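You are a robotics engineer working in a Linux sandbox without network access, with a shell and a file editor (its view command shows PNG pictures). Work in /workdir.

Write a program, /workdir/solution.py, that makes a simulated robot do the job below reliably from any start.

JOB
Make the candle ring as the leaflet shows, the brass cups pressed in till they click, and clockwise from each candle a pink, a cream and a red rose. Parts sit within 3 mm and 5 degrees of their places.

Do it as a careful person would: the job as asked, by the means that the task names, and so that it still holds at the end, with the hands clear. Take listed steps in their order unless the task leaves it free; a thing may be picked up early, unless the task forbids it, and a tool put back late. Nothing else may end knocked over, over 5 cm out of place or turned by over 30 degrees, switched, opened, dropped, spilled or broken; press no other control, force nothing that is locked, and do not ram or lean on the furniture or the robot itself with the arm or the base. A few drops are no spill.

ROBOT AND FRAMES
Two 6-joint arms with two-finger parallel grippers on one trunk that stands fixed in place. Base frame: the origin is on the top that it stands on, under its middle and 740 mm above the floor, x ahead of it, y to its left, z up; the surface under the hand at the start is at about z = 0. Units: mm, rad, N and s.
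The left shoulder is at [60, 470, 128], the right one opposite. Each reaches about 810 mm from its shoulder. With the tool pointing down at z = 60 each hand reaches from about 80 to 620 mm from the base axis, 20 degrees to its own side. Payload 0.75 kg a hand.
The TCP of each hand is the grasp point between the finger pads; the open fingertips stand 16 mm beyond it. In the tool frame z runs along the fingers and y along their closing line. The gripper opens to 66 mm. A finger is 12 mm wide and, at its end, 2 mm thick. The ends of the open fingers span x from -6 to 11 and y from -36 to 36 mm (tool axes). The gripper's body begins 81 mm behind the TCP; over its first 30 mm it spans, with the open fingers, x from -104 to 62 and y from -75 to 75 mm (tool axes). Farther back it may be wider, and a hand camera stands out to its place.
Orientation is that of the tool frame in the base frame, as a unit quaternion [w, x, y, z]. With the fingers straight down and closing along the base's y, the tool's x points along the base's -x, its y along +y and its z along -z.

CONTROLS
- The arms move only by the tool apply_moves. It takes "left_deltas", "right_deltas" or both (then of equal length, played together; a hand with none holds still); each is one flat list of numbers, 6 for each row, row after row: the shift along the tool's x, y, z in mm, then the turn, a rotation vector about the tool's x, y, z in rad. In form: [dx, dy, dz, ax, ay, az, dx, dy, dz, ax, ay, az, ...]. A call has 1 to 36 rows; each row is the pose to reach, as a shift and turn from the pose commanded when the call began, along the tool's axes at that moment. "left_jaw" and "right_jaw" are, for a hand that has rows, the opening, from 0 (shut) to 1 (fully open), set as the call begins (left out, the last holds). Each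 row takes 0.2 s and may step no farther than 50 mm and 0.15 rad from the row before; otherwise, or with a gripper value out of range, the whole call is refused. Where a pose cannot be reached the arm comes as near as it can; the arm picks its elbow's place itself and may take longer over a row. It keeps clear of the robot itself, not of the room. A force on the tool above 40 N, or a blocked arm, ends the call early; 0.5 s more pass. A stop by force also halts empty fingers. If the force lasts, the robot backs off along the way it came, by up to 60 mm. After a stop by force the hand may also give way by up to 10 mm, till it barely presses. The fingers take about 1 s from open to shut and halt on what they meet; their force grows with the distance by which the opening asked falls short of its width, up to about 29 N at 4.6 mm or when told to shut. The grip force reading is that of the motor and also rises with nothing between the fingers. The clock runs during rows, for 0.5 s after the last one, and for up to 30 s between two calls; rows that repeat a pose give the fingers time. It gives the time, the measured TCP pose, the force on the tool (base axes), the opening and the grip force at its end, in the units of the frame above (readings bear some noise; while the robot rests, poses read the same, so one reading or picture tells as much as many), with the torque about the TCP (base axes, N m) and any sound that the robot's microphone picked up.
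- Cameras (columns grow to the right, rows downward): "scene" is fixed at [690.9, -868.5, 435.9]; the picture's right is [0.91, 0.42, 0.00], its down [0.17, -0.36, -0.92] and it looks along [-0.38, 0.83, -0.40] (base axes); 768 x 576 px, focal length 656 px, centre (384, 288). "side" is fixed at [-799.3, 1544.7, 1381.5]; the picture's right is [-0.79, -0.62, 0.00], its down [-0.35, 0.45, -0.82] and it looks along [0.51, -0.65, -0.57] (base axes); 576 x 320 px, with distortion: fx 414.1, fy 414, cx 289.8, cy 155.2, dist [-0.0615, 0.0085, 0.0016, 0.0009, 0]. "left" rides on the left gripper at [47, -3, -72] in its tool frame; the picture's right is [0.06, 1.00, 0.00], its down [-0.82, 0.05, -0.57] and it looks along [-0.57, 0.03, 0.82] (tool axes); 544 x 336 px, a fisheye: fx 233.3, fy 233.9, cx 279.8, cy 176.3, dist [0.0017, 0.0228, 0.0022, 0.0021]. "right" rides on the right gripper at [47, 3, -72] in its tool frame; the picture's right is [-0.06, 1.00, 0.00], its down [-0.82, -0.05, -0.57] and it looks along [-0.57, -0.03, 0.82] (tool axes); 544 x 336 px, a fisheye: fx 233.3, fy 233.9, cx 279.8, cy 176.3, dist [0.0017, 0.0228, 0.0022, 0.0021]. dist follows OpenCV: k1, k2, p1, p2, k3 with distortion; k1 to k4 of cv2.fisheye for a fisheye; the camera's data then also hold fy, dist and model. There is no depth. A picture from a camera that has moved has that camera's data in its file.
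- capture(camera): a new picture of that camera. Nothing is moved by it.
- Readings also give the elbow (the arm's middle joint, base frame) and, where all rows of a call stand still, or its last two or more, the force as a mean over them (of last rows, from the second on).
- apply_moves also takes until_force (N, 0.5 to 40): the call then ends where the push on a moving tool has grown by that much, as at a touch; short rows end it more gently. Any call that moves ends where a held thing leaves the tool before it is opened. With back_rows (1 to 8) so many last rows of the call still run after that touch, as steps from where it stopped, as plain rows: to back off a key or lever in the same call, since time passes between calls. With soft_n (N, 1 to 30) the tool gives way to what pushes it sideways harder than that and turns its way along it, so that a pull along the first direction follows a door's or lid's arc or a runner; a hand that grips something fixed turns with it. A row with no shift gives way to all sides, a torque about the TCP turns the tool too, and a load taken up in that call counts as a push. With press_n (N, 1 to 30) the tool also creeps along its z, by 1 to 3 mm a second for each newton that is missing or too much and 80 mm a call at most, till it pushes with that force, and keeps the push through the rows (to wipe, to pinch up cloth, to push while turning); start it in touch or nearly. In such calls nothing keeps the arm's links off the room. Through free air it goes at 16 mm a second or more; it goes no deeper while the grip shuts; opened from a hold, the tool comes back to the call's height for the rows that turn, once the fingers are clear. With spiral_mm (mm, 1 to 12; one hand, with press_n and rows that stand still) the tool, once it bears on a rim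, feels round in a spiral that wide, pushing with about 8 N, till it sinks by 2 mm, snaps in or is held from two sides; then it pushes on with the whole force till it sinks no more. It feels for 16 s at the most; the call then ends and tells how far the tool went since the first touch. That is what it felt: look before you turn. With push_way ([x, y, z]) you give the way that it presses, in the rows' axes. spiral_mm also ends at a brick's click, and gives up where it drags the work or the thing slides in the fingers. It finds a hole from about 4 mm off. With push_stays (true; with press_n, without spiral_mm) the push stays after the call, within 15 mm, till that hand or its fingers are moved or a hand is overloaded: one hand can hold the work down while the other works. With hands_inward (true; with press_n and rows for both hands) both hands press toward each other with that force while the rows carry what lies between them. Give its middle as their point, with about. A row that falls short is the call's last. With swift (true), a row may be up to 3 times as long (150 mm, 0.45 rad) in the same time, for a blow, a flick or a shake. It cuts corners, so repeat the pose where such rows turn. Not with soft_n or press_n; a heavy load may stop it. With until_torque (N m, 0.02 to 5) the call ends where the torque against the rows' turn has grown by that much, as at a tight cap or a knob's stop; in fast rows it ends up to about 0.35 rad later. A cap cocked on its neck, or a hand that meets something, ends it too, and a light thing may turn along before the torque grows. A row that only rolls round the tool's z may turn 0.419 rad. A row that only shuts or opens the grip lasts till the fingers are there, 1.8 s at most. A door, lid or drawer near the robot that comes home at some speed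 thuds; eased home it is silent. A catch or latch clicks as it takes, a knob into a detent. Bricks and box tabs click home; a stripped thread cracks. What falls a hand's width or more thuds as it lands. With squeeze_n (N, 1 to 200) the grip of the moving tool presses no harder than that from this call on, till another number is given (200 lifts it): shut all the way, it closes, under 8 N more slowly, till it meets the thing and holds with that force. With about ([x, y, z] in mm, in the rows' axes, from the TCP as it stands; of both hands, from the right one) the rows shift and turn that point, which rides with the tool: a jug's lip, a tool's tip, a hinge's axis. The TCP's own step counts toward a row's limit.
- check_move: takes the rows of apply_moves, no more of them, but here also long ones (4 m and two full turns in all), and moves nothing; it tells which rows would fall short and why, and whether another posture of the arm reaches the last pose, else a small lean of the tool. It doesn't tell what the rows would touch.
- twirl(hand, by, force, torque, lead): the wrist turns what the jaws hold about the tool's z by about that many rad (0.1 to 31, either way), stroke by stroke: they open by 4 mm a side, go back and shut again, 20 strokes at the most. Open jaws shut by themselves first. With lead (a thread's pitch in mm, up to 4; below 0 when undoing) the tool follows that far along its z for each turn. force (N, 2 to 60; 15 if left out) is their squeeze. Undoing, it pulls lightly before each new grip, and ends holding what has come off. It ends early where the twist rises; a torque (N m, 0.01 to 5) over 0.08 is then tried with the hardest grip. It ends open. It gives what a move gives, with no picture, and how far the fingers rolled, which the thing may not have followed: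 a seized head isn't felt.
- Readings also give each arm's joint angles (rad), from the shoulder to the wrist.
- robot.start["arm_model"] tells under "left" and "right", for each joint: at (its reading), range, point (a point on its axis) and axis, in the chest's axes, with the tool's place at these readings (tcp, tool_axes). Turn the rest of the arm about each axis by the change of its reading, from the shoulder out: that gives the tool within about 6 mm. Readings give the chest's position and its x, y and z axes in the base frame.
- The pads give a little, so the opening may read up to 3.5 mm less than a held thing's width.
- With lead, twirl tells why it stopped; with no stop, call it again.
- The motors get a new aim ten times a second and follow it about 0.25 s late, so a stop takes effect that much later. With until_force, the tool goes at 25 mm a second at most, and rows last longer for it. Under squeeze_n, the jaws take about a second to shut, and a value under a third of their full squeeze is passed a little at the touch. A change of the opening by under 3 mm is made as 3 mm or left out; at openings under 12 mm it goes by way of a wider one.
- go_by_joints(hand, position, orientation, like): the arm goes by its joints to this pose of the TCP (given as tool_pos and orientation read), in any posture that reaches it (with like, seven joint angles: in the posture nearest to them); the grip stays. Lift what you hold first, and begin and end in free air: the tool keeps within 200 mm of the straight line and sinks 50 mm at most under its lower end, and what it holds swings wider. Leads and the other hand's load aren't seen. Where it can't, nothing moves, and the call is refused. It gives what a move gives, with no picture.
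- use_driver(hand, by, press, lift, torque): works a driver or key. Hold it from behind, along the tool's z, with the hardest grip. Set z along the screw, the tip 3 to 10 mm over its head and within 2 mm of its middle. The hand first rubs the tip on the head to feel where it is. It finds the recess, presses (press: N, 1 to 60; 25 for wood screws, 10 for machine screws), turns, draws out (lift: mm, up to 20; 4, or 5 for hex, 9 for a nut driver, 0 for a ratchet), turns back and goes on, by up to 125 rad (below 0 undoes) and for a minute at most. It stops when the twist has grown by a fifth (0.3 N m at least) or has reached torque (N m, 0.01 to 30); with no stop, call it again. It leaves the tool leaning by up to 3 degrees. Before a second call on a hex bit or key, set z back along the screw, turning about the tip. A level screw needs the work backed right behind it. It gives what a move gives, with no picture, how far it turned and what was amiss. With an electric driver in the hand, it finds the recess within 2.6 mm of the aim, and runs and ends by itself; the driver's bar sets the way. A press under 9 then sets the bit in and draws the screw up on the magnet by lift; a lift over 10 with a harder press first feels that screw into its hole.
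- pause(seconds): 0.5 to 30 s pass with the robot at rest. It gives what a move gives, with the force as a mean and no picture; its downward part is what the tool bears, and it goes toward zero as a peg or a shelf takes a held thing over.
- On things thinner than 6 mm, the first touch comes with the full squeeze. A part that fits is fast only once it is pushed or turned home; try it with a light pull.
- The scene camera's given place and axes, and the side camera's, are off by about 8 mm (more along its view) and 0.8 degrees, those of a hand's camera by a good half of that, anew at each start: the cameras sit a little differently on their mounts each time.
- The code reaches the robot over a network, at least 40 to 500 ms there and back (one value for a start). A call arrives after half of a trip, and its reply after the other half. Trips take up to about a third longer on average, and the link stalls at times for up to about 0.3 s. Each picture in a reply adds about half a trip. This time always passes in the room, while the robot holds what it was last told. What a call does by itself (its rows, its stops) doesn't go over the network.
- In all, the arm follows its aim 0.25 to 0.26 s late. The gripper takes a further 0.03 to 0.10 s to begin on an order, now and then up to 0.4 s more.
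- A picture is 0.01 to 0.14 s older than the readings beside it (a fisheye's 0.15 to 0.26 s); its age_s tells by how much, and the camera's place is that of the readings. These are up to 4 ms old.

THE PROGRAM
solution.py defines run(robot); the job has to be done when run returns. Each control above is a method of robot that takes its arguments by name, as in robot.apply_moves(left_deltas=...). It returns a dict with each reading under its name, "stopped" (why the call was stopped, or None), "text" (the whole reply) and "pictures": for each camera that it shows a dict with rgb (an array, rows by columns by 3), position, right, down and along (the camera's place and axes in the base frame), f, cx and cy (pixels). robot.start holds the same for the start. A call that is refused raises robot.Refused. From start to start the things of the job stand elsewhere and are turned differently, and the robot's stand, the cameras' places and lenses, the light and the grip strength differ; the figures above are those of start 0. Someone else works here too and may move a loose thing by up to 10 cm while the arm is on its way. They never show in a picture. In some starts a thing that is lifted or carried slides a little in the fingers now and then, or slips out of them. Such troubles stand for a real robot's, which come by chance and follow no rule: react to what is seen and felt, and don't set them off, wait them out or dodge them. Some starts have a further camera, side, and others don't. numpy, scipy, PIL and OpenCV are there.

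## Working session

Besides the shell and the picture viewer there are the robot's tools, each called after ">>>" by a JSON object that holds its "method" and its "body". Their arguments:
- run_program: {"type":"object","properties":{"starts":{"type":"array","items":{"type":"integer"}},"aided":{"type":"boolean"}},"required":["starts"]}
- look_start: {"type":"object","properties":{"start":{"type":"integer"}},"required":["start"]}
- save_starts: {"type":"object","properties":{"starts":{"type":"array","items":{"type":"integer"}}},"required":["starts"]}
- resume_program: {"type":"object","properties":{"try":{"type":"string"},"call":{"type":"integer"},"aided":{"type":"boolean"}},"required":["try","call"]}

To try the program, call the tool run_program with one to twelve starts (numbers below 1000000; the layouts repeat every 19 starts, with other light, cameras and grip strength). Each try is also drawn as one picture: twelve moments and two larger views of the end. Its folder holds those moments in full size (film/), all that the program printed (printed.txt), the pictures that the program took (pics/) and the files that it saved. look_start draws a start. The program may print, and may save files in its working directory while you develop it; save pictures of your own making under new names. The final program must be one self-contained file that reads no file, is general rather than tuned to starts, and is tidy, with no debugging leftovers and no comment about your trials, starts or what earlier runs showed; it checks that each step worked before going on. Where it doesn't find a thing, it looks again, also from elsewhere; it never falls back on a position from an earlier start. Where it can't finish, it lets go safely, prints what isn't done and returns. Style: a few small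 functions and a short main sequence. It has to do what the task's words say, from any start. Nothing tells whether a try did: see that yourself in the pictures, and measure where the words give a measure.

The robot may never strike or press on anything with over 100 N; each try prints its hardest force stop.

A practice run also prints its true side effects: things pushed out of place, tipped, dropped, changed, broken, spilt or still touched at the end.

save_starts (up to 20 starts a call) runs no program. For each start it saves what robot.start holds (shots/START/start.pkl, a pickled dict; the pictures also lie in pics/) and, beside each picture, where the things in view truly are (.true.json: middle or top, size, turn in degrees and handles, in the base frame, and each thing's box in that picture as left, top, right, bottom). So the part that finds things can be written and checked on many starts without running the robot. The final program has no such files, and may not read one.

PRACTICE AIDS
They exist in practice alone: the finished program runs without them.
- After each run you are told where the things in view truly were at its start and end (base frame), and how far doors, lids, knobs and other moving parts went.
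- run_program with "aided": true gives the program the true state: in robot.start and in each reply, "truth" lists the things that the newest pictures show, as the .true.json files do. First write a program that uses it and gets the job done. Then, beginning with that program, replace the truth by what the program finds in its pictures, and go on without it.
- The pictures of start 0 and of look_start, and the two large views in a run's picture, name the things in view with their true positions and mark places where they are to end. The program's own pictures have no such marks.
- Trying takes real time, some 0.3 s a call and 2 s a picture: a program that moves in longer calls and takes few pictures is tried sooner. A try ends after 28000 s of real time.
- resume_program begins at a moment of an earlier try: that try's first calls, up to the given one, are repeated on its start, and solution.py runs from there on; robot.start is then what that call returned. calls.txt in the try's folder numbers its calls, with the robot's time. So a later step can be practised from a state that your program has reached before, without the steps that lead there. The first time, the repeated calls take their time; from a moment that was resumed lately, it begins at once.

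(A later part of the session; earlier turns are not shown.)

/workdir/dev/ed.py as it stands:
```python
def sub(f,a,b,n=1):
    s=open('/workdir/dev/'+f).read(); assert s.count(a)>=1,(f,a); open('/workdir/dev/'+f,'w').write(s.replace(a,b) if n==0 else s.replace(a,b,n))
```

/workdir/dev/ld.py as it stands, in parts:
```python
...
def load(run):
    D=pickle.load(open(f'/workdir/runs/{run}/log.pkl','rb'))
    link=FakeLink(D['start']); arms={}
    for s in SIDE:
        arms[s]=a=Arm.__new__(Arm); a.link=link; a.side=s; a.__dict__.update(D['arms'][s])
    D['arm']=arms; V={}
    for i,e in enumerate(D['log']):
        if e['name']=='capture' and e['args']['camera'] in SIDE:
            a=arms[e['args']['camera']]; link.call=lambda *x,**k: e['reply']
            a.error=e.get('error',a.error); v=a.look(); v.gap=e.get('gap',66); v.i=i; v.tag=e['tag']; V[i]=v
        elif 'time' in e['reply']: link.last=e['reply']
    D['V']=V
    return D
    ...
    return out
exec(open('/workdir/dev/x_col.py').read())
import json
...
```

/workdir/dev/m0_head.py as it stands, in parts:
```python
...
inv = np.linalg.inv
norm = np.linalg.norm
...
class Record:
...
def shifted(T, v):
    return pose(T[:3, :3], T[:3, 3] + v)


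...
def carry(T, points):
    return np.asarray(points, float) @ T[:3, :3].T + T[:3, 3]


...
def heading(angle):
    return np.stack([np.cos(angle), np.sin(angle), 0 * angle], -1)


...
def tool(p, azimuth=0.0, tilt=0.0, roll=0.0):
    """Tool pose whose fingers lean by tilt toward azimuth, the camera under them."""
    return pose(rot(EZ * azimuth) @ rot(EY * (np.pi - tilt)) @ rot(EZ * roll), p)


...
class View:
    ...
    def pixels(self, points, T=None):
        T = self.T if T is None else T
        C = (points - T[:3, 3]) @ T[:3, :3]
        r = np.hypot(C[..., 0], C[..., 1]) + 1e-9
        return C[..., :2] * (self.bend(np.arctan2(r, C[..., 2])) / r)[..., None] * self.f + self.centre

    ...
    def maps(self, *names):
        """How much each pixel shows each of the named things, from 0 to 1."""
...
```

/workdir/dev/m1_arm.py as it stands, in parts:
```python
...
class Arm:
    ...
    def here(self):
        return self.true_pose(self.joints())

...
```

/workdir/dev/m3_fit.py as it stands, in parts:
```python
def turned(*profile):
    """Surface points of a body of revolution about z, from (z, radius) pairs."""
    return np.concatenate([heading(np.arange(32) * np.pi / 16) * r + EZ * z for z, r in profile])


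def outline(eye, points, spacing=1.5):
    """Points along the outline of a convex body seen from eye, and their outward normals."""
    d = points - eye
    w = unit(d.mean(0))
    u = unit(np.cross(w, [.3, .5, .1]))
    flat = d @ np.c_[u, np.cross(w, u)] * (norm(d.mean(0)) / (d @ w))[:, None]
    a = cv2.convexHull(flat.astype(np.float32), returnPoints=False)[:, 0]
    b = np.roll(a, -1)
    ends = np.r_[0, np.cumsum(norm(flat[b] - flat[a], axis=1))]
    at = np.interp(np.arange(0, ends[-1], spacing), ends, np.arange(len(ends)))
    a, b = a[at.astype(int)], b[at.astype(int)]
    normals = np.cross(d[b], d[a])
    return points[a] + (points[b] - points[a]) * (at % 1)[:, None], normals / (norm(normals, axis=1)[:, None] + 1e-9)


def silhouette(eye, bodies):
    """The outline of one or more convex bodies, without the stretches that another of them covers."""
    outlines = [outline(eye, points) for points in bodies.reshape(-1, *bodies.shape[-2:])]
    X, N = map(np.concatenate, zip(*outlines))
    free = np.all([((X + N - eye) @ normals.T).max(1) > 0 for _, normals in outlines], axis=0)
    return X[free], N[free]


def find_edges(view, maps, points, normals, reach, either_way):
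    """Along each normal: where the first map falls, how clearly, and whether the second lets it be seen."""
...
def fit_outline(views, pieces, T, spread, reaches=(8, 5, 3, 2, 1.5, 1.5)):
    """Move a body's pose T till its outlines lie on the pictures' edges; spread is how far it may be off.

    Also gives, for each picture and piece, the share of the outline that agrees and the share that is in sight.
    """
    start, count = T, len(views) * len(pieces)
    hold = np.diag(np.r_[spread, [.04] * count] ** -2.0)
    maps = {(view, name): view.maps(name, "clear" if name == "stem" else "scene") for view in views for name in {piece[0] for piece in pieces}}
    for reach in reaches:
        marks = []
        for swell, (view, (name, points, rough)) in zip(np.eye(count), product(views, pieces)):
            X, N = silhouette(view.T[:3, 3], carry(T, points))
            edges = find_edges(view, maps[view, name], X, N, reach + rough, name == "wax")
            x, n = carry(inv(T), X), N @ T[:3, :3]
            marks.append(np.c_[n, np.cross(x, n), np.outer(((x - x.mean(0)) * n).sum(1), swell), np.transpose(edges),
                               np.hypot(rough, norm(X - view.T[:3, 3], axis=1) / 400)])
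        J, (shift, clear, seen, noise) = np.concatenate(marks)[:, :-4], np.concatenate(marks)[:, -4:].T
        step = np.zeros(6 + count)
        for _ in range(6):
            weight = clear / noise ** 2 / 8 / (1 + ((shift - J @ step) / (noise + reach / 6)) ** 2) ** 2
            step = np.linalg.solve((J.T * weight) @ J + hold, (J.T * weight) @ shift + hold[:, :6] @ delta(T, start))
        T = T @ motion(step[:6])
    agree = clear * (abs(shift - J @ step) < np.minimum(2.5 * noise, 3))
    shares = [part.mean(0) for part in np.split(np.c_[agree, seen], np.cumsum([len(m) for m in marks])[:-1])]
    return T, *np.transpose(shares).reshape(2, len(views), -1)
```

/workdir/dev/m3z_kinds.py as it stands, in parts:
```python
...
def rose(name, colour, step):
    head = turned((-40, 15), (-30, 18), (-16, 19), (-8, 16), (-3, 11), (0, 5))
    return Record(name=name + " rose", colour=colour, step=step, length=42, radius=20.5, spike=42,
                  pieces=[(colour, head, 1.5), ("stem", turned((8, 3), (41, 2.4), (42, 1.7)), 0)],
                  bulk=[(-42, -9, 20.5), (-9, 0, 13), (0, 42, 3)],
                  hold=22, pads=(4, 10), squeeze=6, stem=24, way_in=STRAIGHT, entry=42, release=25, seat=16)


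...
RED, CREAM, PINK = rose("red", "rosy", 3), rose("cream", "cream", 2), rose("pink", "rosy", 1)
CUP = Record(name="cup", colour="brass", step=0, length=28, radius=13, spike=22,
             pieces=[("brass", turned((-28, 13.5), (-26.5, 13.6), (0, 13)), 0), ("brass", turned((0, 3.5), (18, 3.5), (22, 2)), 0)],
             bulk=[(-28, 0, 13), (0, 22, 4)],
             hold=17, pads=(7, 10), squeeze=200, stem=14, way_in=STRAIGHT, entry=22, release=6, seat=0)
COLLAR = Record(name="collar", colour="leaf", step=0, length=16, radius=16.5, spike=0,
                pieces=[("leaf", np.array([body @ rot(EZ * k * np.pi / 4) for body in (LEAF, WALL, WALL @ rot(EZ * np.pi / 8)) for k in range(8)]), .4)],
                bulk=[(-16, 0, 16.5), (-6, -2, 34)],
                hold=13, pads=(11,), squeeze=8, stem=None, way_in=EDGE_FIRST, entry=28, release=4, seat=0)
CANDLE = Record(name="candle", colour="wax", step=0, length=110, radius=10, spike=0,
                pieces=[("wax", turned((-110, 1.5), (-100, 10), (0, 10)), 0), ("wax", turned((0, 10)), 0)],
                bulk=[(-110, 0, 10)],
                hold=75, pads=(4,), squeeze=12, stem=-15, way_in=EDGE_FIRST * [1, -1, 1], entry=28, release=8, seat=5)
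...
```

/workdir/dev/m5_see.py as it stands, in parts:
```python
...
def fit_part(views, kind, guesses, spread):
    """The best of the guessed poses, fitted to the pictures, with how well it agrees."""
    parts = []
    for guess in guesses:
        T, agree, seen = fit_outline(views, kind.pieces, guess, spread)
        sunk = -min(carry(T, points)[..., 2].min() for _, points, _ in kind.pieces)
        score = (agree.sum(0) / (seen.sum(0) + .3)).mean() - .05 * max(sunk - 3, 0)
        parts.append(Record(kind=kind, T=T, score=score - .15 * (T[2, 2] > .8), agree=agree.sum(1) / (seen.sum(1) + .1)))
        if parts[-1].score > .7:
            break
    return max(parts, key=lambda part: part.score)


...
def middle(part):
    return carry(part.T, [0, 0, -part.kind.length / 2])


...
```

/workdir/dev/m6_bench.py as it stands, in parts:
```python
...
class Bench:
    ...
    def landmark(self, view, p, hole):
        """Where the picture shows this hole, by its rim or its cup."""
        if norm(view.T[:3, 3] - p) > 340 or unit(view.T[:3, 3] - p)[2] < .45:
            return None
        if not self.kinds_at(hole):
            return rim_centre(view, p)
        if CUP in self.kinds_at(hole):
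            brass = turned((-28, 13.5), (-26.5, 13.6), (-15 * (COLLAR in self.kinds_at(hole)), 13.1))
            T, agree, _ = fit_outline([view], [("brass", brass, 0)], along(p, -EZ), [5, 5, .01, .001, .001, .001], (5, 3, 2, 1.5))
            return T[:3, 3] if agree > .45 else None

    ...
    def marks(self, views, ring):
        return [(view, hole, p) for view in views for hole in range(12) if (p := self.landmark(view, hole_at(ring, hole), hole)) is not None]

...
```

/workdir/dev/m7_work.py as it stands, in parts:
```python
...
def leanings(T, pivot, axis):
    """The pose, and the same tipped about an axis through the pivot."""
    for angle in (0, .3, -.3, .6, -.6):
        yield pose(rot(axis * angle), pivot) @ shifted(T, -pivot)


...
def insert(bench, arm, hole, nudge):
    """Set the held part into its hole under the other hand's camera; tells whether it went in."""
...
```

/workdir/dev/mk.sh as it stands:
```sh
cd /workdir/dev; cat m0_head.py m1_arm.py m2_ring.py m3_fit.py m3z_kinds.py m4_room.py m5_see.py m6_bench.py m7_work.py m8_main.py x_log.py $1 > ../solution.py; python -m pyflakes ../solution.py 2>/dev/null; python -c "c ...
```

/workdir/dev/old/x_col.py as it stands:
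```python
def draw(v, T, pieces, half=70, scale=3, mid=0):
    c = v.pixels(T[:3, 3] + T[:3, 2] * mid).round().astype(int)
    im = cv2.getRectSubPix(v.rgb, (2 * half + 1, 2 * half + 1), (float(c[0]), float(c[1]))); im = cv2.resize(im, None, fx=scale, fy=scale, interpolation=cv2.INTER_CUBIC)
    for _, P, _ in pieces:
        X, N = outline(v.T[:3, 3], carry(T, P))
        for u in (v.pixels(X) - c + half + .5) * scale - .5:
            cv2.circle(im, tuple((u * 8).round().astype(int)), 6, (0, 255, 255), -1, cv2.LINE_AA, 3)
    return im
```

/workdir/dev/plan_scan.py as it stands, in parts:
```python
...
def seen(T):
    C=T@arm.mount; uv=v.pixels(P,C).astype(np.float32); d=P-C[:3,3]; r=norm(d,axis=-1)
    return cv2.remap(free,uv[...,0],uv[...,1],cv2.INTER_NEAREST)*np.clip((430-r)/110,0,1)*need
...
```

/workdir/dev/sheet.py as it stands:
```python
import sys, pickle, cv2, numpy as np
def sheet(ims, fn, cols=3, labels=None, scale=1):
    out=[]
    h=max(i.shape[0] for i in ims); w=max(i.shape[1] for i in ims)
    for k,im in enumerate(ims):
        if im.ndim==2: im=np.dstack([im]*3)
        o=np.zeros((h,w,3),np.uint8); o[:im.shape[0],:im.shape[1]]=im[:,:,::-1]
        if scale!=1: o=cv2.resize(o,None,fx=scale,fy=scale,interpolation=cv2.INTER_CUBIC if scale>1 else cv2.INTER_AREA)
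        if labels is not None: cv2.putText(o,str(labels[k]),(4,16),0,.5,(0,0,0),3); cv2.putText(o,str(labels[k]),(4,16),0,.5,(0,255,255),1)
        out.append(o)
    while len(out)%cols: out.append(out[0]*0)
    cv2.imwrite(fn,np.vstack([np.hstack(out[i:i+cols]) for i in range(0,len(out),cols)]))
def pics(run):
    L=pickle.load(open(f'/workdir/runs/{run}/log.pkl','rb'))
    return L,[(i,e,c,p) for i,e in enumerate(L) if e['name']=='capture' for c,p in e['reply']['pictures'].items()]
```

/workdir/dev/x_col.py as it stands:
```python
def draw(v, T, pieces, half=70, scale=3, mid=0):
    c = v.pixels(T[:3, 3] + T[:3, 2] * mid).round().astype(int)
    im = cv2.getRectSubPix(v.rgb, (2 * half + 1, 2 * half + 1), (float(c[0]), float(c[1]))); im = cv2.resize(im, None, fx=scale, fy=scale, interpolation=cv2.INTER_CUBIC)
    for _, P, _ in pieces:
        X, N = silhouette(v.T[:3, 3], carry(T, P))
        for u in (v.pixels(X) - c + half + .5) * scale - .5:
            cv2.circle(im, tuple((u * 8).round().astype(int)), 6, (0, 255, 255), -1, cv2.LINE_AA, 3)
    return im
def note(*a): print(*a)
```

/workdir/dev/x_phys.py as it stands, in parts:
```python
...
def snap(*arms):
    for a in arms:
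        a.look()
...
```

```bash
cd /workdir/dev; cp m3_fit.py m3z_kinds.py m6_bench.py m7_work.py m8_main.py m2_ring.py old/; python - <<'E'
from ed import sub
sub('m3_fit.py','''def outline(eye''','''def piece(colour, points, rough=0, since=-np.inf):
    """Something that pictures show of a part: how rough its outline is, and from which z on that counts."""
    return Record(colour=colour, points=points, rough=rough, since=since)


def outline(eye''')
sub('m3_fit.py','for name in {piece[0] for piece in pieces}}','for name in {p.colour for p in pieces}}')
sub('m3_fit.py','''        for swell, (view, (name, points, rough)) in zip(np.eye(count), product(views, pieces)):
            X, N = silhouette(view.T[:3, 3], carry(T, points))
            edges = find_edges(view, maps[view, name], X, N, reach + rough, name == "wax")
            x, n = carry(inv(T), X), N @ T[:3, :3]
            marks.append(np.c_[n, np.cross(x, n), np.outer(((x - x.mean(0)) * n).sum(1), swell), np.transpose(edges),
                               np.hypot(rough, norm(X - view.T[:3, 3], axis=1) / 400)])
''','''        for swell, (view, p) in zip(np.eye(count), product(views, pieces)):
            X, N = silhouette(view.T[:3, 3], carry(T, p.points))
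            edges = find_edges(view, maps[view, p.colour], X, N, reach + p.rough, p.colour == "wax")
            x, n = carry(inv(T), X), N @ T[:3, :3]
            marks.append(np.c_[n, np.cross(x, n), np.outer(((x - x.mean(0)) * n).sum(1), swell), np.transpose(edges),
                               np.hypot(p.rough, norm(X - view.T[:3, 3], axis=1) / 400)][x[:, 2] > p.since])
''')
sub('m3_fit.py','shares = [part.mean(0) for part','shares = [part.sum(0) / max(len(part), 1) for part')
sub('m3z_kinds.py','pieces=[(colour, head, 1.5), ("stem", turned((8, 3), (41, 2.4), (42, 1.7)), 0)]','pieces=[piece(colour, head, 1.5), piece("stem", turned((8, 3), (41, 2.4), (42, 1.7)))]')
sub('m3z_kinds.py','pieces=[("brass", turned((-28, 13.5), (-26.5, 13.6), (0, 13)), 0), ("brass", turned((0, 3.5), (18, 3.5), (22, 2)), 0)]','pieces=[piece("brass", turned((-28, 13.5), (-26.5, 13.6), (0, 13))), piece("brass", turned((0, 3.5), (18, 3.5), (22, 2)))]')
sub('m3z_kinds.py','pieces=[("leaf", np.array(','pieces=[piece("leaf", np.array(')
sub('m3z_kinds.py','pieces=[("wax", turned((-110, 1.5), (-100, 10), (0, 10)), 0), ("wax", turned((0, 10)), 0)]','pieces=[piece("wax", turned((-110, 1.5), (-100, 10), (0, 10)), since=z) for z in (-111, -1)]')
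sub('m5_see.py','carry(T, points)[..., 2].min() for _, points, _ in kind.pieces','carry(T, p.points)[..., 2].min() for p in kind.pieces')
sub('m6_bench.py','[("brass", brass, 0)]','[piece("brass", brass)]')
sub('x_col.py','for _, P, _ in pieces:','for P in [p.points for p in pieces]:')
sub('ld.py',"""            a=arms[e['args']['camera']]; link.call""","""            pic=e['reply']['pictures'][e['args']['camera']]; count+=1
            if pic['rgb'] is None: pic['rgb']=cv2.imread(f'/workdir/runs/{run}/pics/{e.get("n",count):03d}_{e["args"]["camera"]}.png')[...,::-1].copy()
            a=arms[e['args']['camera']]; link.call""")
sub('ld.py',"D['arm']=arms; V={}","D['arm']=arms; V={}; count=0")
E
ls ../runs/019_start0/pics | sed -n 9,16p; cat > /tmp/chk.py <<'E'
import sys; sys.path.insert(0,'/workdir/dev')
from ld import *
D=load('019_start0'); V=D['V']; k=sorted(V)
for n in (0,100,300):
    v=V[k[n]]; im=cv2.imread(f'/workdir/runs/019_start0/pics/{n+1:03d}_{v.arm.side}.png')[...,::-1]; print(abs(im.astype(int)-v.rgb).max())
E
python /tmp/chk.py; OMP_NUM_THREADS=1 python c6.py 019_start0 candle | cut -c1-200;  OMP_NUM_THREADS=1 python c6.py 019_start1 candle | cut -c1-200
```

```text
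008_left.json
008_left.png
012_left.json
012_left.png
015_left.json
015_left.png
019_left.json
019_left.png
1412 r cand over [0.78 0.78] 0.70 tip [61.96  0.88 89.95] d [17.56  0.9  24.04]
1438 r cand over [0.85 0.72] 0.70 tip [44.9   1.18 66.89] d [0.49 1.2  0.98]
1479 r cand over [0.92 1.02] 0.87 tip [44.01 -0.01 66.8 ] d [-0.02  0.04  1.1 ]
1728 r cand show [0.24 1.08] 0.55 tip [60.64  0.58 91.58] d [16.88  0.04 25.59]
1734 r cand show [0.16 0.81] 0.45 tip [60.25  0.67 91.45] d [16.48  0.13 25.46]
1740 r cand show [0.2  0.83] 0.47 tip [59.67  0.71 91.03] d [15.91  0.17 25.04]
1750 r cand show [0.21 0.8 ] 0.47 tip [59.53  0.65 91.77] d [15.76  0.11 25.78]
1756 r cand show [0.21 0.81] 0.47 tip [59.49  0.65 91.82] d [15.73  0.11 25.83]
1762 r cand show [0.14 0.82] 0.44 tip [58.94  0.82 91.26] d [15.17  0.28 25.27]
2036 r cand over [0.65 0.76] 0.65 tip [63.81 -0.39 87.81] d [20.53 -0.4  22.14]
2044 r cand over [0.74 0.71] 0.65 tip [59.64  1.34 88.29] d [16.36  1.34 22.63]
2052 r cand over [0.74 0.7 ] 0.64 tip [59.92  1.48 87.43] d [16.64  1.48 21.76]
2060 r cand over [0.73 0.75] 0.67 tip [59.87  0.97 89.39] d [16.59  0.97 23.72]
2095 r cand over [0.95 0.95] 0.84 tip [45.03 -0.24 66.94] d [ 0.69 -0.14  0.12][ WARN:0@0.578] global loadsave.cpp:275 findDecoder imread_('/workdir/runs/019_start0/pics/001_left.png'): can't open/read file: check file path/integrity
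Traceback (most recent call last):
  File "/tmp/chk.py", line 5, in <module>
    v=V[k[n]]; im=cv2.imread(f'/workdir/runs/019_start0/pics/{n+1:03d}_{v.arm.side}.png')[...,::-1]; print(abs(im.astype(int)-v.rgb).max())
                  ~~~~~~~~~~~~~~~~~~~~~~~~~~~~~~~~~~~~~~~~~~~~~~~~~~~~~~~~~~~~~~~~~~~~~~~^^^^^^^^^^
TypeError: 'NoneType' object is not subscriptable
```

```bash
cd /workdir/dev; python - <<'E'
from ed import sub
sub('ld.py',"""{e.get("n",count):03d}""","{i+1:03d}")
sub('ld.py',"; count+=1","")
sub('ld.py',"; count=0","")
E
sed -i 's/{n+1:03d}/{k[n]+1:03d}/' /tmp/chk.py; python /tmp/chk.py; cat > /tmp/a.py <<'E'
import sys; sys.path.insert(0,'/workdir/dev')
from ld import *
D=load('019_start0'); V=D['V']; L=D['log']
idx=[i for i in sorted(V) if 1640<i<1765]
print([(i,V[i].arm.side[0]) for i in idx])
print([(i,round(L[i]['reply']['time']),L[i]['reply']['right_finger_gap']) for i in range(1640,1763,6) if 'time' in L[i]['reply']])
sel=[i for i in idx if V[i].arm.side=='right'][:1]+[i for i in idx if V[i].arm.side=='left'][-7:]
sheet([V[i].rgb for i in sel],'/workdir/v/a.png',4,[str(i) for i in sel])
E
python /tmp/a.py
```

```text
[(1648, 'l'), (1651, 'l'), (1654, 'l'), (1657, 'l'), (1660, 'l'), (1663, 'l'), (1666, 'l'), (1669, 'l'), (1672, 'l'), (1675, 'l'), (1678, 'l'), (1681, 'l'), (1684, 'l'), (1687, 'l'), (1690, 'l'), (1693, 'l'), (1696, 'l'), (1699, 'l'), (1702, 'l'), (1705, 'l'), (1708, 'l'), (1711, 'l'), (1714, 'l'), (1717, 'l'), (1726, 'l'), (1728, 'r'), (1732, 'l'), (1734, 'r'), (1738, 'l'), (1740, 'r'), (1748, 'l'), (1750, 'r'), (1754, 'l'), (1756, 'r'), (1760, 'l'), (1762, 'r')]
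[(1640, 2910, 38.1), (1646, 2923, 19.4), (1652, 2937, 19.4), (1658, 2950, 19.4), (1664, 2964, 19.4), (1670, 2977, 19.2), (1676, 2990, 19.2), (1682, 3003, 19.2), (1688, 3016, 19.2), (1694, 3030, 19.2), (1700, 3043, 19.2), (1706, 3055, 19.2), (1712, 3068, 19.2), (1718, 3079, 19.2), (1724, 3106, 19.2), (1730, 3117, 19.2), (1736, 3128, 19.2), (1742, 3135, 19.2)][ WARN:0@0.530] global loadsave.cpp:275 findDecoder imread_('/workdir/runs/019_start0/pics/006_left.png'): can't open/read file: check file path/integrity
Traceback (most recent call last):
  File "/tmp/chk.py", line 5, in <module>
    v=V[k[n]]; im=cv2.imread(f'/workdir/runs/019_start0/pics/{k[n]+1:03d}_{v.arm.side}.png')[...,::-1]; print(abs(im.astype(int)-v.rgb).max())
                  ~~~~~~~~~~~~~~~~~~~~~~~~~~~~~~~~~~~~~~~~~~~~~~~~~~~~~~~~~~~~~~~~~~~~~~~~~~^^^^^^^^^^
TypeError: 'NoneType' object is not subscriptable
```

View /workdir/v/a.png

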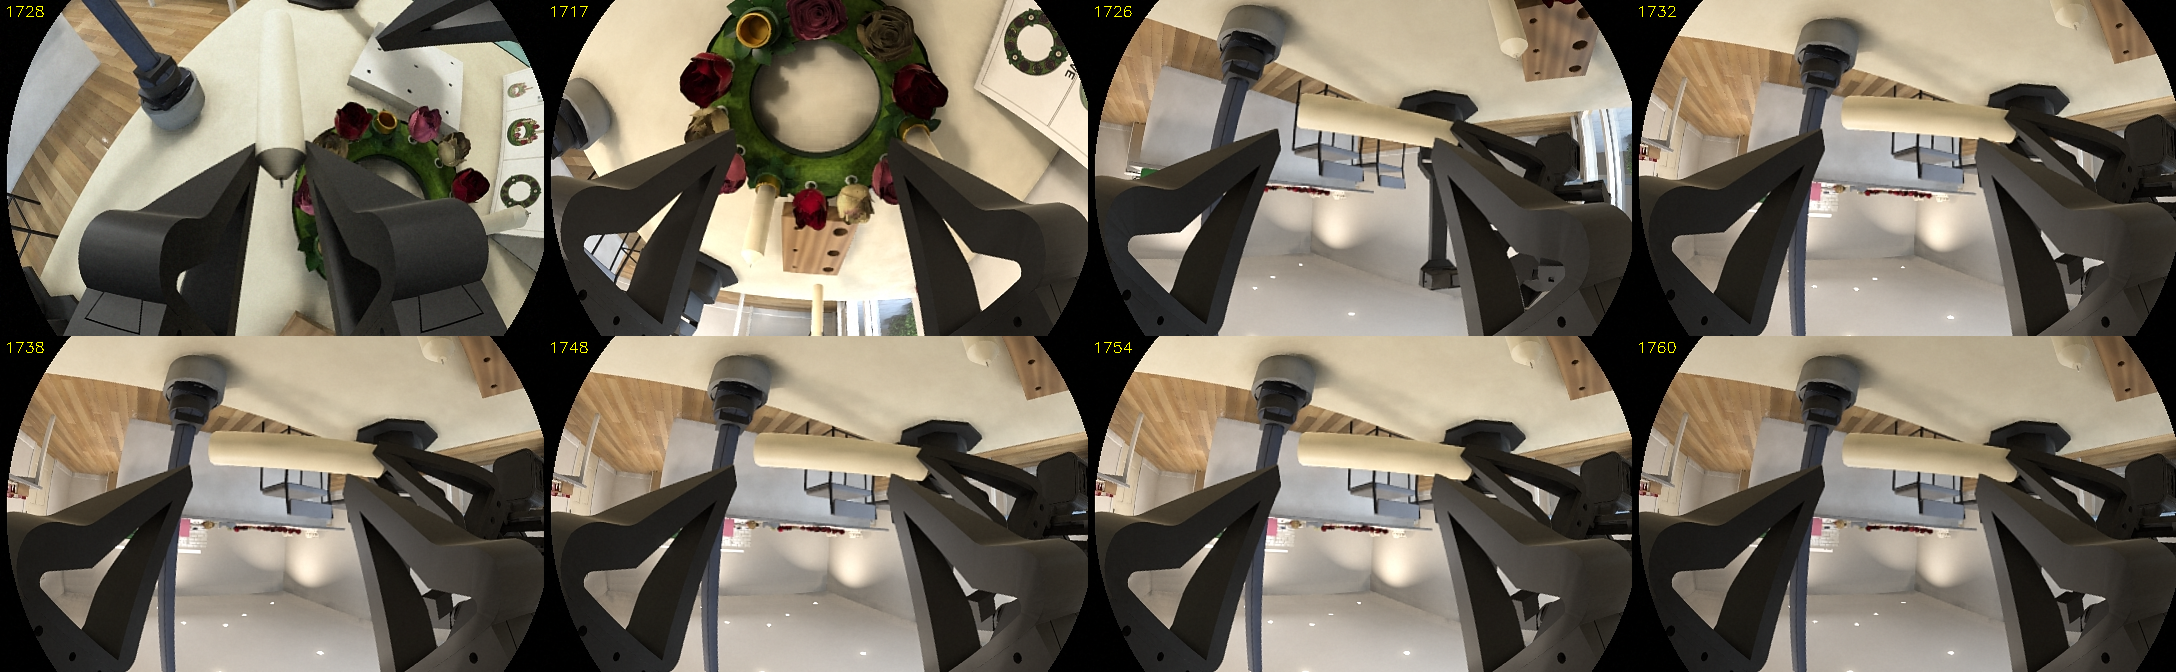

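```bash
cd /workdir/dev; ls ../runs/019_start0/pics | grep -v json | sed -n 5,14p | tr '\n' ' '; head -20 ../runs/019_start0/calls.txt | tr '\n' ';'; cat > /tmp/a.py <<'E'
import sys; sys.path.insert(0,'/workdir/dev')
from ld import *
D=load('019_start0'); V=D['V']; L=D['log']; print([(i,e['name']) for i,e in enumerate(L[:20])])
a=D['arm']['right']; a.link.last=L[1646]['reply']; hand=a.here(); T=hand@L[1728]['held'][1]
idx=[i for i in sorted(V) if 1640<i<1720]
ims=[];lab=[]
for i in idx:
    v=V[i]; u=v.pixels(T[:3,3])
    if 20<u[0]<520 and 10<u[1]<335: ims.append(draw(v,T,CANDLE.pieces,40,3,0)); lab.append(f"{i} t{L[i-1]['reply']['time']:.0f}")
sheet(ims,'/workdir/v/a.png',8,lab)
print([(i,L[i]['reply']['right_finger_gap'],L[i]['reply']['right_finger_force']) for i in range(1643,1720,3) if 'time' in L[i]['reply']])
E
python /tmp/a.py
```

```text
008_left.png 012_left.png 015_left.png 019_left.png 023_left.png 027_left.png 030_left.png 034_left.png 038_left.png 042_left.png 1 0.9 s go_by_joints;2 2.0 s go_by_joints;3 6.2 s apply_moves;4 12.9 s apply_moves;5 14.5 s pause;6 14.9 s capture;7 17.9 s apply_moves;8 19.5 s pause;9 19.9 s capture;10 22.9 s apply_moves;11 24.5 s pause;12 24.8 s capture;13 27.0 s apply_moves;14 28.7 s pause;15 29.1 s capture;16 32.0 s apply_moves;17 33.7 s pause;18 34.0 s capture;19 36.7 s apply_moves;20 38.3 s pause;[(0, 'go_by_joints'), (1, 'go_by_joints'), (2, 'apply_moves'), (3, 'apply_moves'), (4, 'pause'), (5, 'capture'), (6, 'apply_moves'), (7, 'pause'), (8, 'capture'), (9, 'apply_moves'), (10, 'pause'), (11, 'capture'), (12, 'apply_moves'), (13, 'pause'), (14, 'capture'), (15, 'apply_moves'), (16, 'pause'), (17, 'capture'), (18, 'apply_moves'), (19, 'pause')]
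[(1643, 19.4, 10.8), (1646, 19.4, 10.6), (1649, 19.4, 10.7), (1652, 19.4, 10.1), (1655, 19.4, 9.9), (1658, 19.4, 10.8), (1661, 19.4, 10.5), (1664, 19.4, 10.2), (1667, 19.2, 9.9), (1670, 19.2, 10.5), (1673, 19.2, 11.0), (1676, 19.2, 10.4), (1679, 19.2, 10.7), (1682, 19.2, 10.1), (1685, 19.2, 10.2), (1688, 19.2, 10.8), (1691, 19.2, 10.7), (1694, 19.2, 10.7), (1697, 19.2, 10.3), (1700, 19.2, 10.2), (1703, 19.2, 10.7), (1706, 19.2, 10.6), (1709, 19.2, 10.2), (1712, 19.2, 10.1), (1715, 19.2, 10.3), (1718, 19.2, 10.4)]
```

View /workdir/v/a.png

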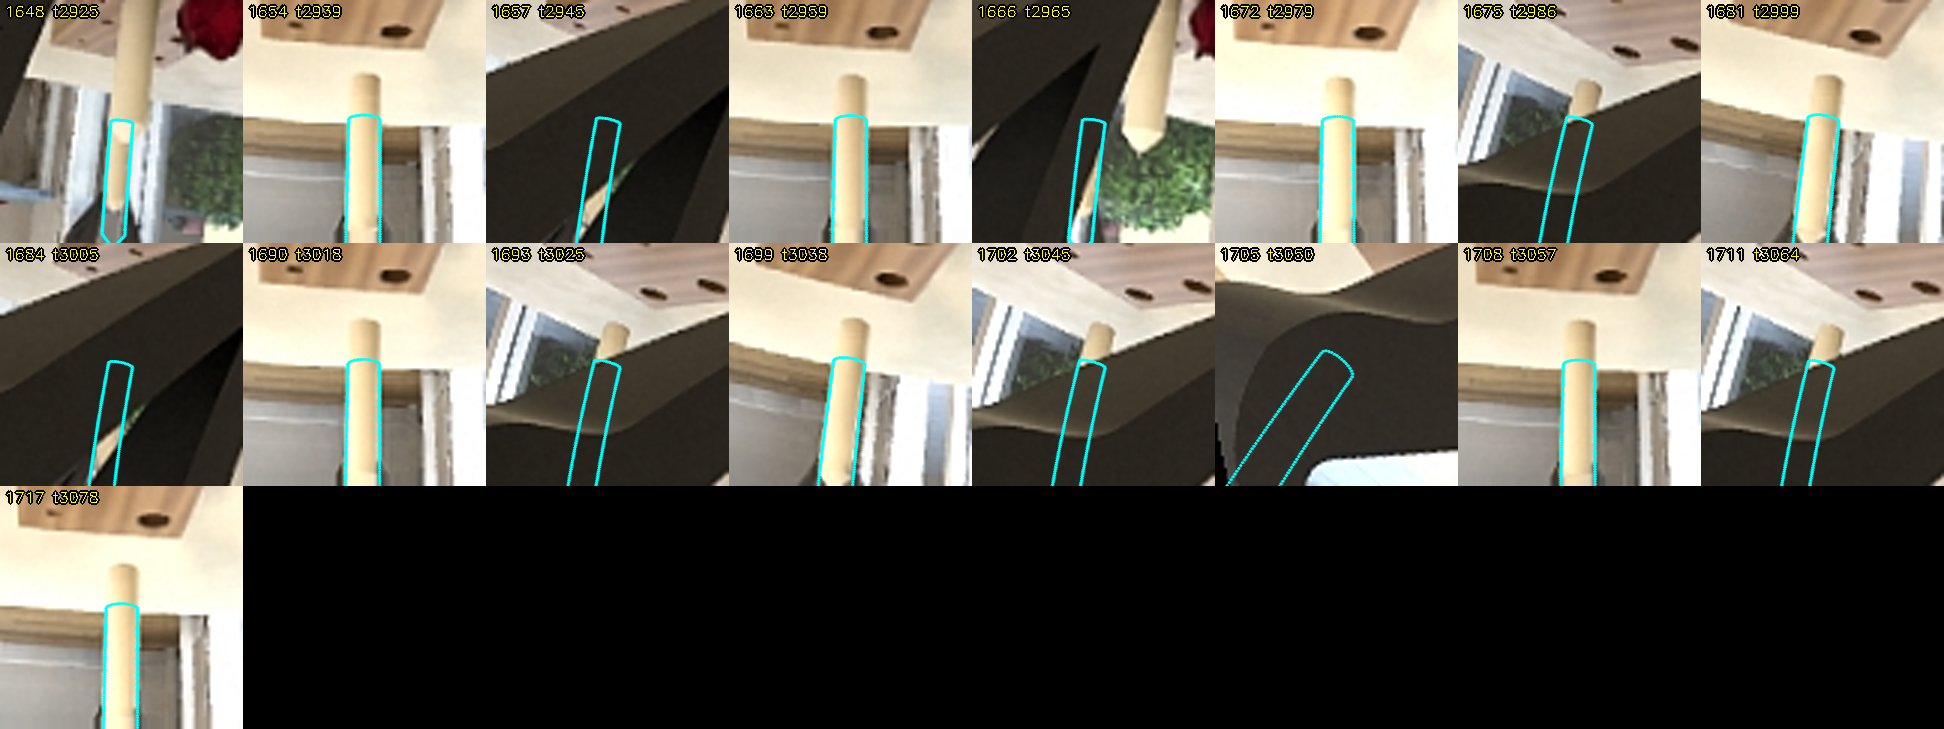

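```bash
cd /workdir/dev; python - <<'E'
from ed import sub
sub('ld.py',"""cv2.imread(f'/workdir/runs/{run}/pics/{i+1:03d}_{e["args"]["camera"]}.png')""","cv2.imread(files[len(V)])")
sub('ld.py',"D['arm']=arms; V={}","""D['arm']=arms; V={}; files=sorted([f for f in glob.glob(f'/workdir/runs/{run}/pics/*.png') if '/000_' not in f],key=lambda f:int(os.path.basename(f).split('_')[0]))""")
E
cat > /tmp/chk.py <<'E'
import sys; sys.path.insert(0,'/workdir/dev')
from ld import *
run='019_start0';D=load(run); V=D['V']; k=sorted(V); files=sorted([f for f in glob.glob(f'/workdir/runs/{run}/pics/*.png') if '/000_' not in f],key=lambda f:int(os.path.basename(f).split('_')[0]))
print(len(k),len(files))
for n in (0,100,300): print(abs(cv2.imread(files[n])[...,::-1].astype(int)-V[k[n]].rgb).max())
E
python /tmp/chk.py; (OMP_NUM_THREADS=1 python c6.py 019_start0 rose & OMP_NUM_THREADS=1 python c6.py 019_start1 rose; wait) | sed 's/tip .*|//' | cut -c1-200
```

```text
349 349
0
0
0
652 l red  over [0.6  0.72] 0.60  fresh-show [ 0.82 -0.13  0.11] joint-show [0.18 0.01 0.16] [0.66 0.79 0.61 0.71]
865 l red  over [0.87 0.82] 0.74  fresh-show [ 0.59 -1.06 -0.19] joint-show [ 1.   -1.03  0.39] [0.84 0.66 0.92 0.81]
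931 l red  over [0.65 0.87] 0.68  fresh-show [ 0.77 -1.38 -0.58] joint-show [ 0.18 -1.14 -0.67] [0.61 0.85 0.59 0.87]
975 r crea over [0.51 0.78] 0.58  fresh-show [-1.73  0.24 -0.87] joint-show [ 0.12 -0.    0.33] [0.72 0.81 0.63 0.85]
1043 l crea over [0.8  0.76] 0.68  fresh-show [0.91 0.25 0.37] joint-show [0.55 0.13 0.36] [0.68 0.76 0.89 0.77]
1108 l crea over [0.73 0.81] 0.68  fresh-show [6.23 1.14 8.4 ] joint-show [ 0.14 -0.15  0.37] [0.38 0.72 0.22 0.55]
1143 l crea over [0.69 0.76] 0.64  fresh-show [1.11 1.4  1.57] joint-show [-0.03  0.12  0.15] [0.84 0.8  0.56 0.83]
1210 l pink over [0.81 0.58] 0.56  fresh-show [ 3.51 -2.36 -1.71] joint-show [0.03 0.04 0.13] [0.67 0.83 0.66 0.61]
1226 l pink over [0.81 0.57] 0.57  fresh-show [ 4.9  -2.65 -1.7 ] joint-show [0.08 0.   0.06] [0.68 0.81 0.67 0.59]
1301 l pink over [0.9  0.79] 0.73  fresh-show [ 1.46 -0.03  0.9 ] joint-show [0.9  0.19 0.56] [0.83 0.78 0.9  0.8 ]
1366 l pink over [0.64 0.85] 0.68  fresh-show [1.1  5.35 0.41] joint-show [-0.2   0.53 -0.12] [0.64 0.8  0.58 0.84]
727 l red  over [0.51 0.6 ] 0.50  fresh-show [ 1.64 -0.2  -0.19] joint-show [ 0.6  -0.07 -0.35] [0.56 0.78 0.49 0.57]
802 l red  over [0.94 0.69] 0.70  fresh-show [ 1.43 -0.53  2.32] joint-show [ 0.9  -0.1   1.08] [0.56 0.78 0.79 0.72]
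1087 r red  over [0.7  0.83] 0.68  fresh-show [1.45 0.79 1.26] joint-show [ 0.18  0.55 -0.13] [0.57 0.81 0.56 0.77]
1297 r crea over [0.43 0.86] 0.61  fresh-show [ 2.41 -5.99 -1.38] joint-show [ 0.23  0.   -0.32] [0.49 0.7  0.43 0.79]
1316 r crea over [0.69 0.78] 0.65  fresh-show [0.71 3.04 3.98] joint-show [-1.16  0.35  2.35] [0.68 0.34 0.49 0.77]
1404 l crea over [0.61 0.8 ] 0.64  fresh-show [ 2.98 -3.35 -0.07] joint-show [0.95 0.1  1.59] [0.57 0.73 0.59 0.77]
1473 l crea over [0.7  0.81] 0.68  fresh-show [2.39 0.63 2.33] joint-show [ 2.04 -0.01  2.72] [0.56 0.76 0.66 0.8 ]
1550 l pink over [0.8  0.66] 0.61  fresh-show [ 5.43 -3.45 -2.22] joint-show [ 0.09 -0.01  0.1 ] [0.58 0.77 0.6  0.68]
1839 r pink over [0.56 0.86] 0.64  fresh-show [-0.9  -0.12 -2.24] joint-show [-0.15 -0.46 -0.26] [0.71 0.68 0.64 0.85]
1912 l pink over [0.76 0.57] 0.58  fresh-show [ 1.46 -0.19  0.73] joint-show [ 0.52 -0.06 -0.32] [0.58 0.78 0.73 0.58]
1995 l pink over [0.75 0.79] 0.66  fresh-show [ 2.11 -0.13  1.72] joint-show [ 0.51  0.09 -0.62] [0.59 0.81 0.64 0.86]
```

```bash
cd /workdir/dev; python - <<'E'
from ed import sub
sub('m5_see.py','''    for guess in guesses:
        T, agree, seen''','''    for guess in guesses:
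        T, agree, seen''')
sub('m5_see.py','''        parts.append(Record(kind=kind, T=T, score=score - .15 * (T[2, 2] > .8), agree=agree.sum(1) / (seen.sum(1) + .1)))''',
'''        parts.append(Record(kind=kind, T=T, score=score - .15 * (T[2, 2] > .8) - .01 * len(parts),
                            agree=agree.sum(1) / (seen.sum(1) + .1), shown=agree[:, 0] / (seen[:, 0] + .1)))''')
E
cat > c7.py <<'E'
# pre-pick presence: true place vs displaced
from ld import *
import re
KINDS={k.name:k for k in (CUP,COLLAR,CANDLE,RED,CREAM,PINK)}
run=sys.argv[1]; D=load(run); V=D['V']; S=D['snaps']; rng=np.random.default_rng(0)
for l in open(f'/workdir/runs/{run}/printed.txt'):
    m=re.match(r'(\d+)\s+pick (\w+) \[(.*?)\]',l)
    if not m: continue
    n=int(m[1]); p=np.array(m[3].split(),float); snap=S[max(k for k in S if k<=n)]
    name,T,_=min(snap['loose'],key=lambda e:norm(middle(Record(kind=KINDS[e[0]],T=e[1]))-p)); kind=KINDS[name]
    views=[V[i] for i in [i for i in sorted(V) if i<n][-2:]]; across=views[1].tool[:3,1]
    def fit(T): return fit_part(views,kind,leanings(T,middle(Record(kind=kind,T=T)),across),[6,6,6,*[.2 if kind.spike else .04]*2,.1])
    f=fit(T); g=[fit(shifted(T,heading(rng.uniform(0,7))*rng.uniform(25,45))) for _ in range(3)]
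    print(n,name[:4],'agree',f.agree,'shown',f.shown,'move %.1f'%norm(middle(f)-p),'| off',np.array([x.shown.min() for x in g]),np.array([x.shown.mean() for x in g]))
E
(OMP_NUM_THREADS=1 python c7.py 019_start0 > /tmp/o0 & OMP_NUM_THREADS=1 python c7.py 019_start1 > /tmp/o1; wait); cat /tmp/o0 /tmp/o1
```

```text
150 cup agree [0.81 0.83] shown [0.81 0.85] move 1.2 | off [0.  0.1 0. ] [0.  0.1 0. ]
224 cup agree [0.84 0.7 ] shown [0.84 0.82] move 0.5 | off [0.   0.   0.26] [0.   0.   0.29]
302 cup agree [0.83 0.8 ] shown [0.86 0.88] move 1.5 | off [0.06 0.   0.  ] [0.07 0.   0.  ]
453 coll agree [0.74 0.72] shown [0.74 0.72] move 0.4 | off [0.03 0.09 0.09] [0.04 0.09 0.09]
493 coll agree [0.62 0.71] shown [0.62 0.71] move 1.1 | off [0.1  0.08 0.06] [0.11 0.08 0.08]
531 coll agree [0.71 0.63] shown [0.71 0.63] move 0.6 | off [0.07 0.04 0.09] [0.07 0.05 0.1 ]
609 red  agree [0.88 0.87] shown [0.88 0.82] move 3.2 | off [0.   0.02 0.02] [0.   0.02 0.04]
820 red  agree [0.82 0.89] shown [0.74 0.88] move 2.6 | off [0.13 0.   0.  ] [0.17 0.   0.  ]
890 red  agree [0.82 0.81] shown [0.77 0.75] move 1.0 | off [0.01 0.01 0.05] [0.02 0.05 0.08]
954 crea agree [0.56 0.58] shown [0.84 0.8 ] move 0.4 | off [0.08 0.04 0.24] [0.09 0.07 0.35]
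1001 crea agree [0.59 0.81] shown [0.43 0.74] move 0.8 | off [0.21 0.03 0.38] [0.22 0.08 0.45]
1067 crea agree [0.83 0.85] shown [0.74 0.81] move 4.8 | off [0.04 0.13 0.03] [0.04 0.16 0.08]
1168 pink agree [0.5  0.57] shown [0.91 0.92] move 0.7 | off [0.   0.01 0.  ] [0.02 0.02 0.  ]
1257 pink agree [0.88 0.84] shown [0.84 0.81] move 1.2 | off [0.01 0.03 0.02] [0.02 0.04 0.07]
1325 pink agree [0.86 0.86] shown [0.8  0.77] move 1.8 | off [0.   0.   0.01] [0.   0.01 0.03]
1390 cand agree [0.36 0.59] shown [0.62 0.71] move 2.4 | off [0.14 0.12 0.09] [0.23 0.13 0.18]
1467 cand agree [0.12 0.79] shown [0.17 0.68] move 2.8 | off [0.09 0.11 0.29] [0.24 0.18 0.36]
1502 cand agree [0.26 0.96] shown [0.18 0.94] move 5.6 | off [0.15 0.31 0.19] [0.21 0.44 0.22]
1636 cand agree [0.11 0.94] shown [0.19 0.88] move 9.5 | off [0.19 0.26 0.22] [0.22 0.27 0.33]
131 cup agree [0.83 0.79] shown [0.85 0.77] move 2.0 | off [0.   0.2  0.09] [0.   0.21 0.1 ]
195 cup agree [0.83 0.8 ] shown [0.83 0.86] move 2.2 | off [0.09 0.11 0.05] [0.11 0.12 0.23]
259 cup agree [0.85 0.73] shown [0.8  0.86] move 0.5 | off [0.  0.1 0. ] [0.19 0.15 0.05]
328 coll agree [0.74 0.73] shown [0.74 0.73] move 0.4 | off [0.07 0.09 0.06] [0.07 0.1  0.08]
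517 coll agree [0.69 0.56] shown [0.69 0.56] move 0.3 | off [0.1  0.04 0.06] [0.12 0.06 0.08]
559 coll agree [0.69 0.71] shown [0.69 0.71] move 0.8 | off [0.09 0.06 0.05] [0.1  0.06 0.06]
646 coll agree [0.75 0.68] shown [0.75 0.68] move 2.2 | off [0.06 0.11 0.06] [0.08 0.11 0.06]
687 red  agree [0.37 0.37] shown [0.75 0.79] move 1.5 | off [0.01 0.   0.  ] [0.09 0.01 0.  ]
760 red  agree [0.84 0.84] shown [0.78 0.8 ] move 2.5 | off [0.   0.01 0.07] [0.   0.02 0.08]
933 red  agree [0. 0.] shown [0. 0.] move 0.0 | off [0. 0. 0.] [0. 0. 0.]
1067 red  agree [0.89 0.81] shown [0.89 0.84] move 1.0 | off [0.09 0.   0.02] [0.1  0.   0.03]
1129 crea agree [0.79 0.78] shown [0.69 0.68] move 3.9 | off [0.   0.07 0.08] [0.   0.07 0.09]
1255 crea agree [0.9  0.48] shown [0.86 0.83] move 7.6 | off [0.04 0.01 0.01] [0.04 0.08 0.01]
1358 crea agree [0.81 0.77] shown [0.77 0.79] move 0.9 | off [0.05 0.03 0.  ] [0.05 0.03 0.01]
1433 crea agree [0.71 0.77] shown [0.58 0.64] move 4.1 | off [0.   0.06 0.03] [0.   0.06 0.04]
1508 pink agree [0.47 0.48] shown [0.91 0.9 ] move 1.3 | off [0. 0. 0.] [0. 0. 0.]
1798 pink agree [0.87 0.88] shown [0.84 0.87] move 1.9 | off [0.01 0.   0.07] [0.03 0.01 0.08]
1870 pink agree [0.87 0.78] shown [0.81 0.7 ] move 1.3 | off [0. 0. 0.] [0.   0.03 0.01]
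1948 pink agree [0.89 0.84] shown [0.85 0.81] move 3.8 | off [0.03 0.06 0.11] [0.04 0.06 0.12]
2024 cand agree [0.25 0.88] shown [0.19 0.69] move 7.2 | off [0.2  0.38 0.22] [0.22 0.39 0.3 ]
2083 cand agree [0.11 0.87] shown [0.15 0.76] move 6.9 | off [0.21 0.1  0.25] [0.33 0.12 0.3 ]
2122 cand agree [0.16 0.77] shown [0.18 0.55] move 4.5 | off [0.2  0.09 0.14] [0.3  0.1  0.22]
```

```bash
cd /workdir/dev; cat > /tmp/a.py <<'E'
import sys; sys.path.insert(0,'/workdir/dev')
from ld import *
ims=[];lab=[]
for run,ns in (('019_start0',[1467,1502]),('019_start1',[2024,2122])):
    D=load(run); V=D['V']; S=D['snaps']
    for n in ns:
        views=[V[i] for i in [i for i in sorted(V) if i<n][-2:]]
        snap=S[max(k for k in S if k<=n)]; T=min([e[1] for e in snap['loose']],key=lambda T:norm(T[:2,3]-carry(views[1].tool,[0,0,65])[:2]))
        for v in views:
            ims.append(cv2.resize(draw(v,T,CANDLE.pieces[:1],110,2,-65),(400,400))); lab.append(f'{v.i}')
        v=views[0]; w=copy=__import__('copy').copy(v); m=v.maps('wax')[...,0]; w.rgb=np.dstack([np.clip((m-np.median(m))*60+128,0,255)]*3).astype(np.uint8)
        ims.append(cv2.resize(draw(w,T,[],110,2,-65),(400,400))); lab.append('wax')
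        w.rgb=np.dstack([v.maps('scene')[...,0]*255]*3).astype(np.uint8); ims.append(cv2.resize(draw(w,T,[],110,2,-65),(400,400))); lab.append('scene')
sheet(ims,'/workdir/v/a.png',4,lab)
E
python /tmp/a.py
```

```text
(no output)
```

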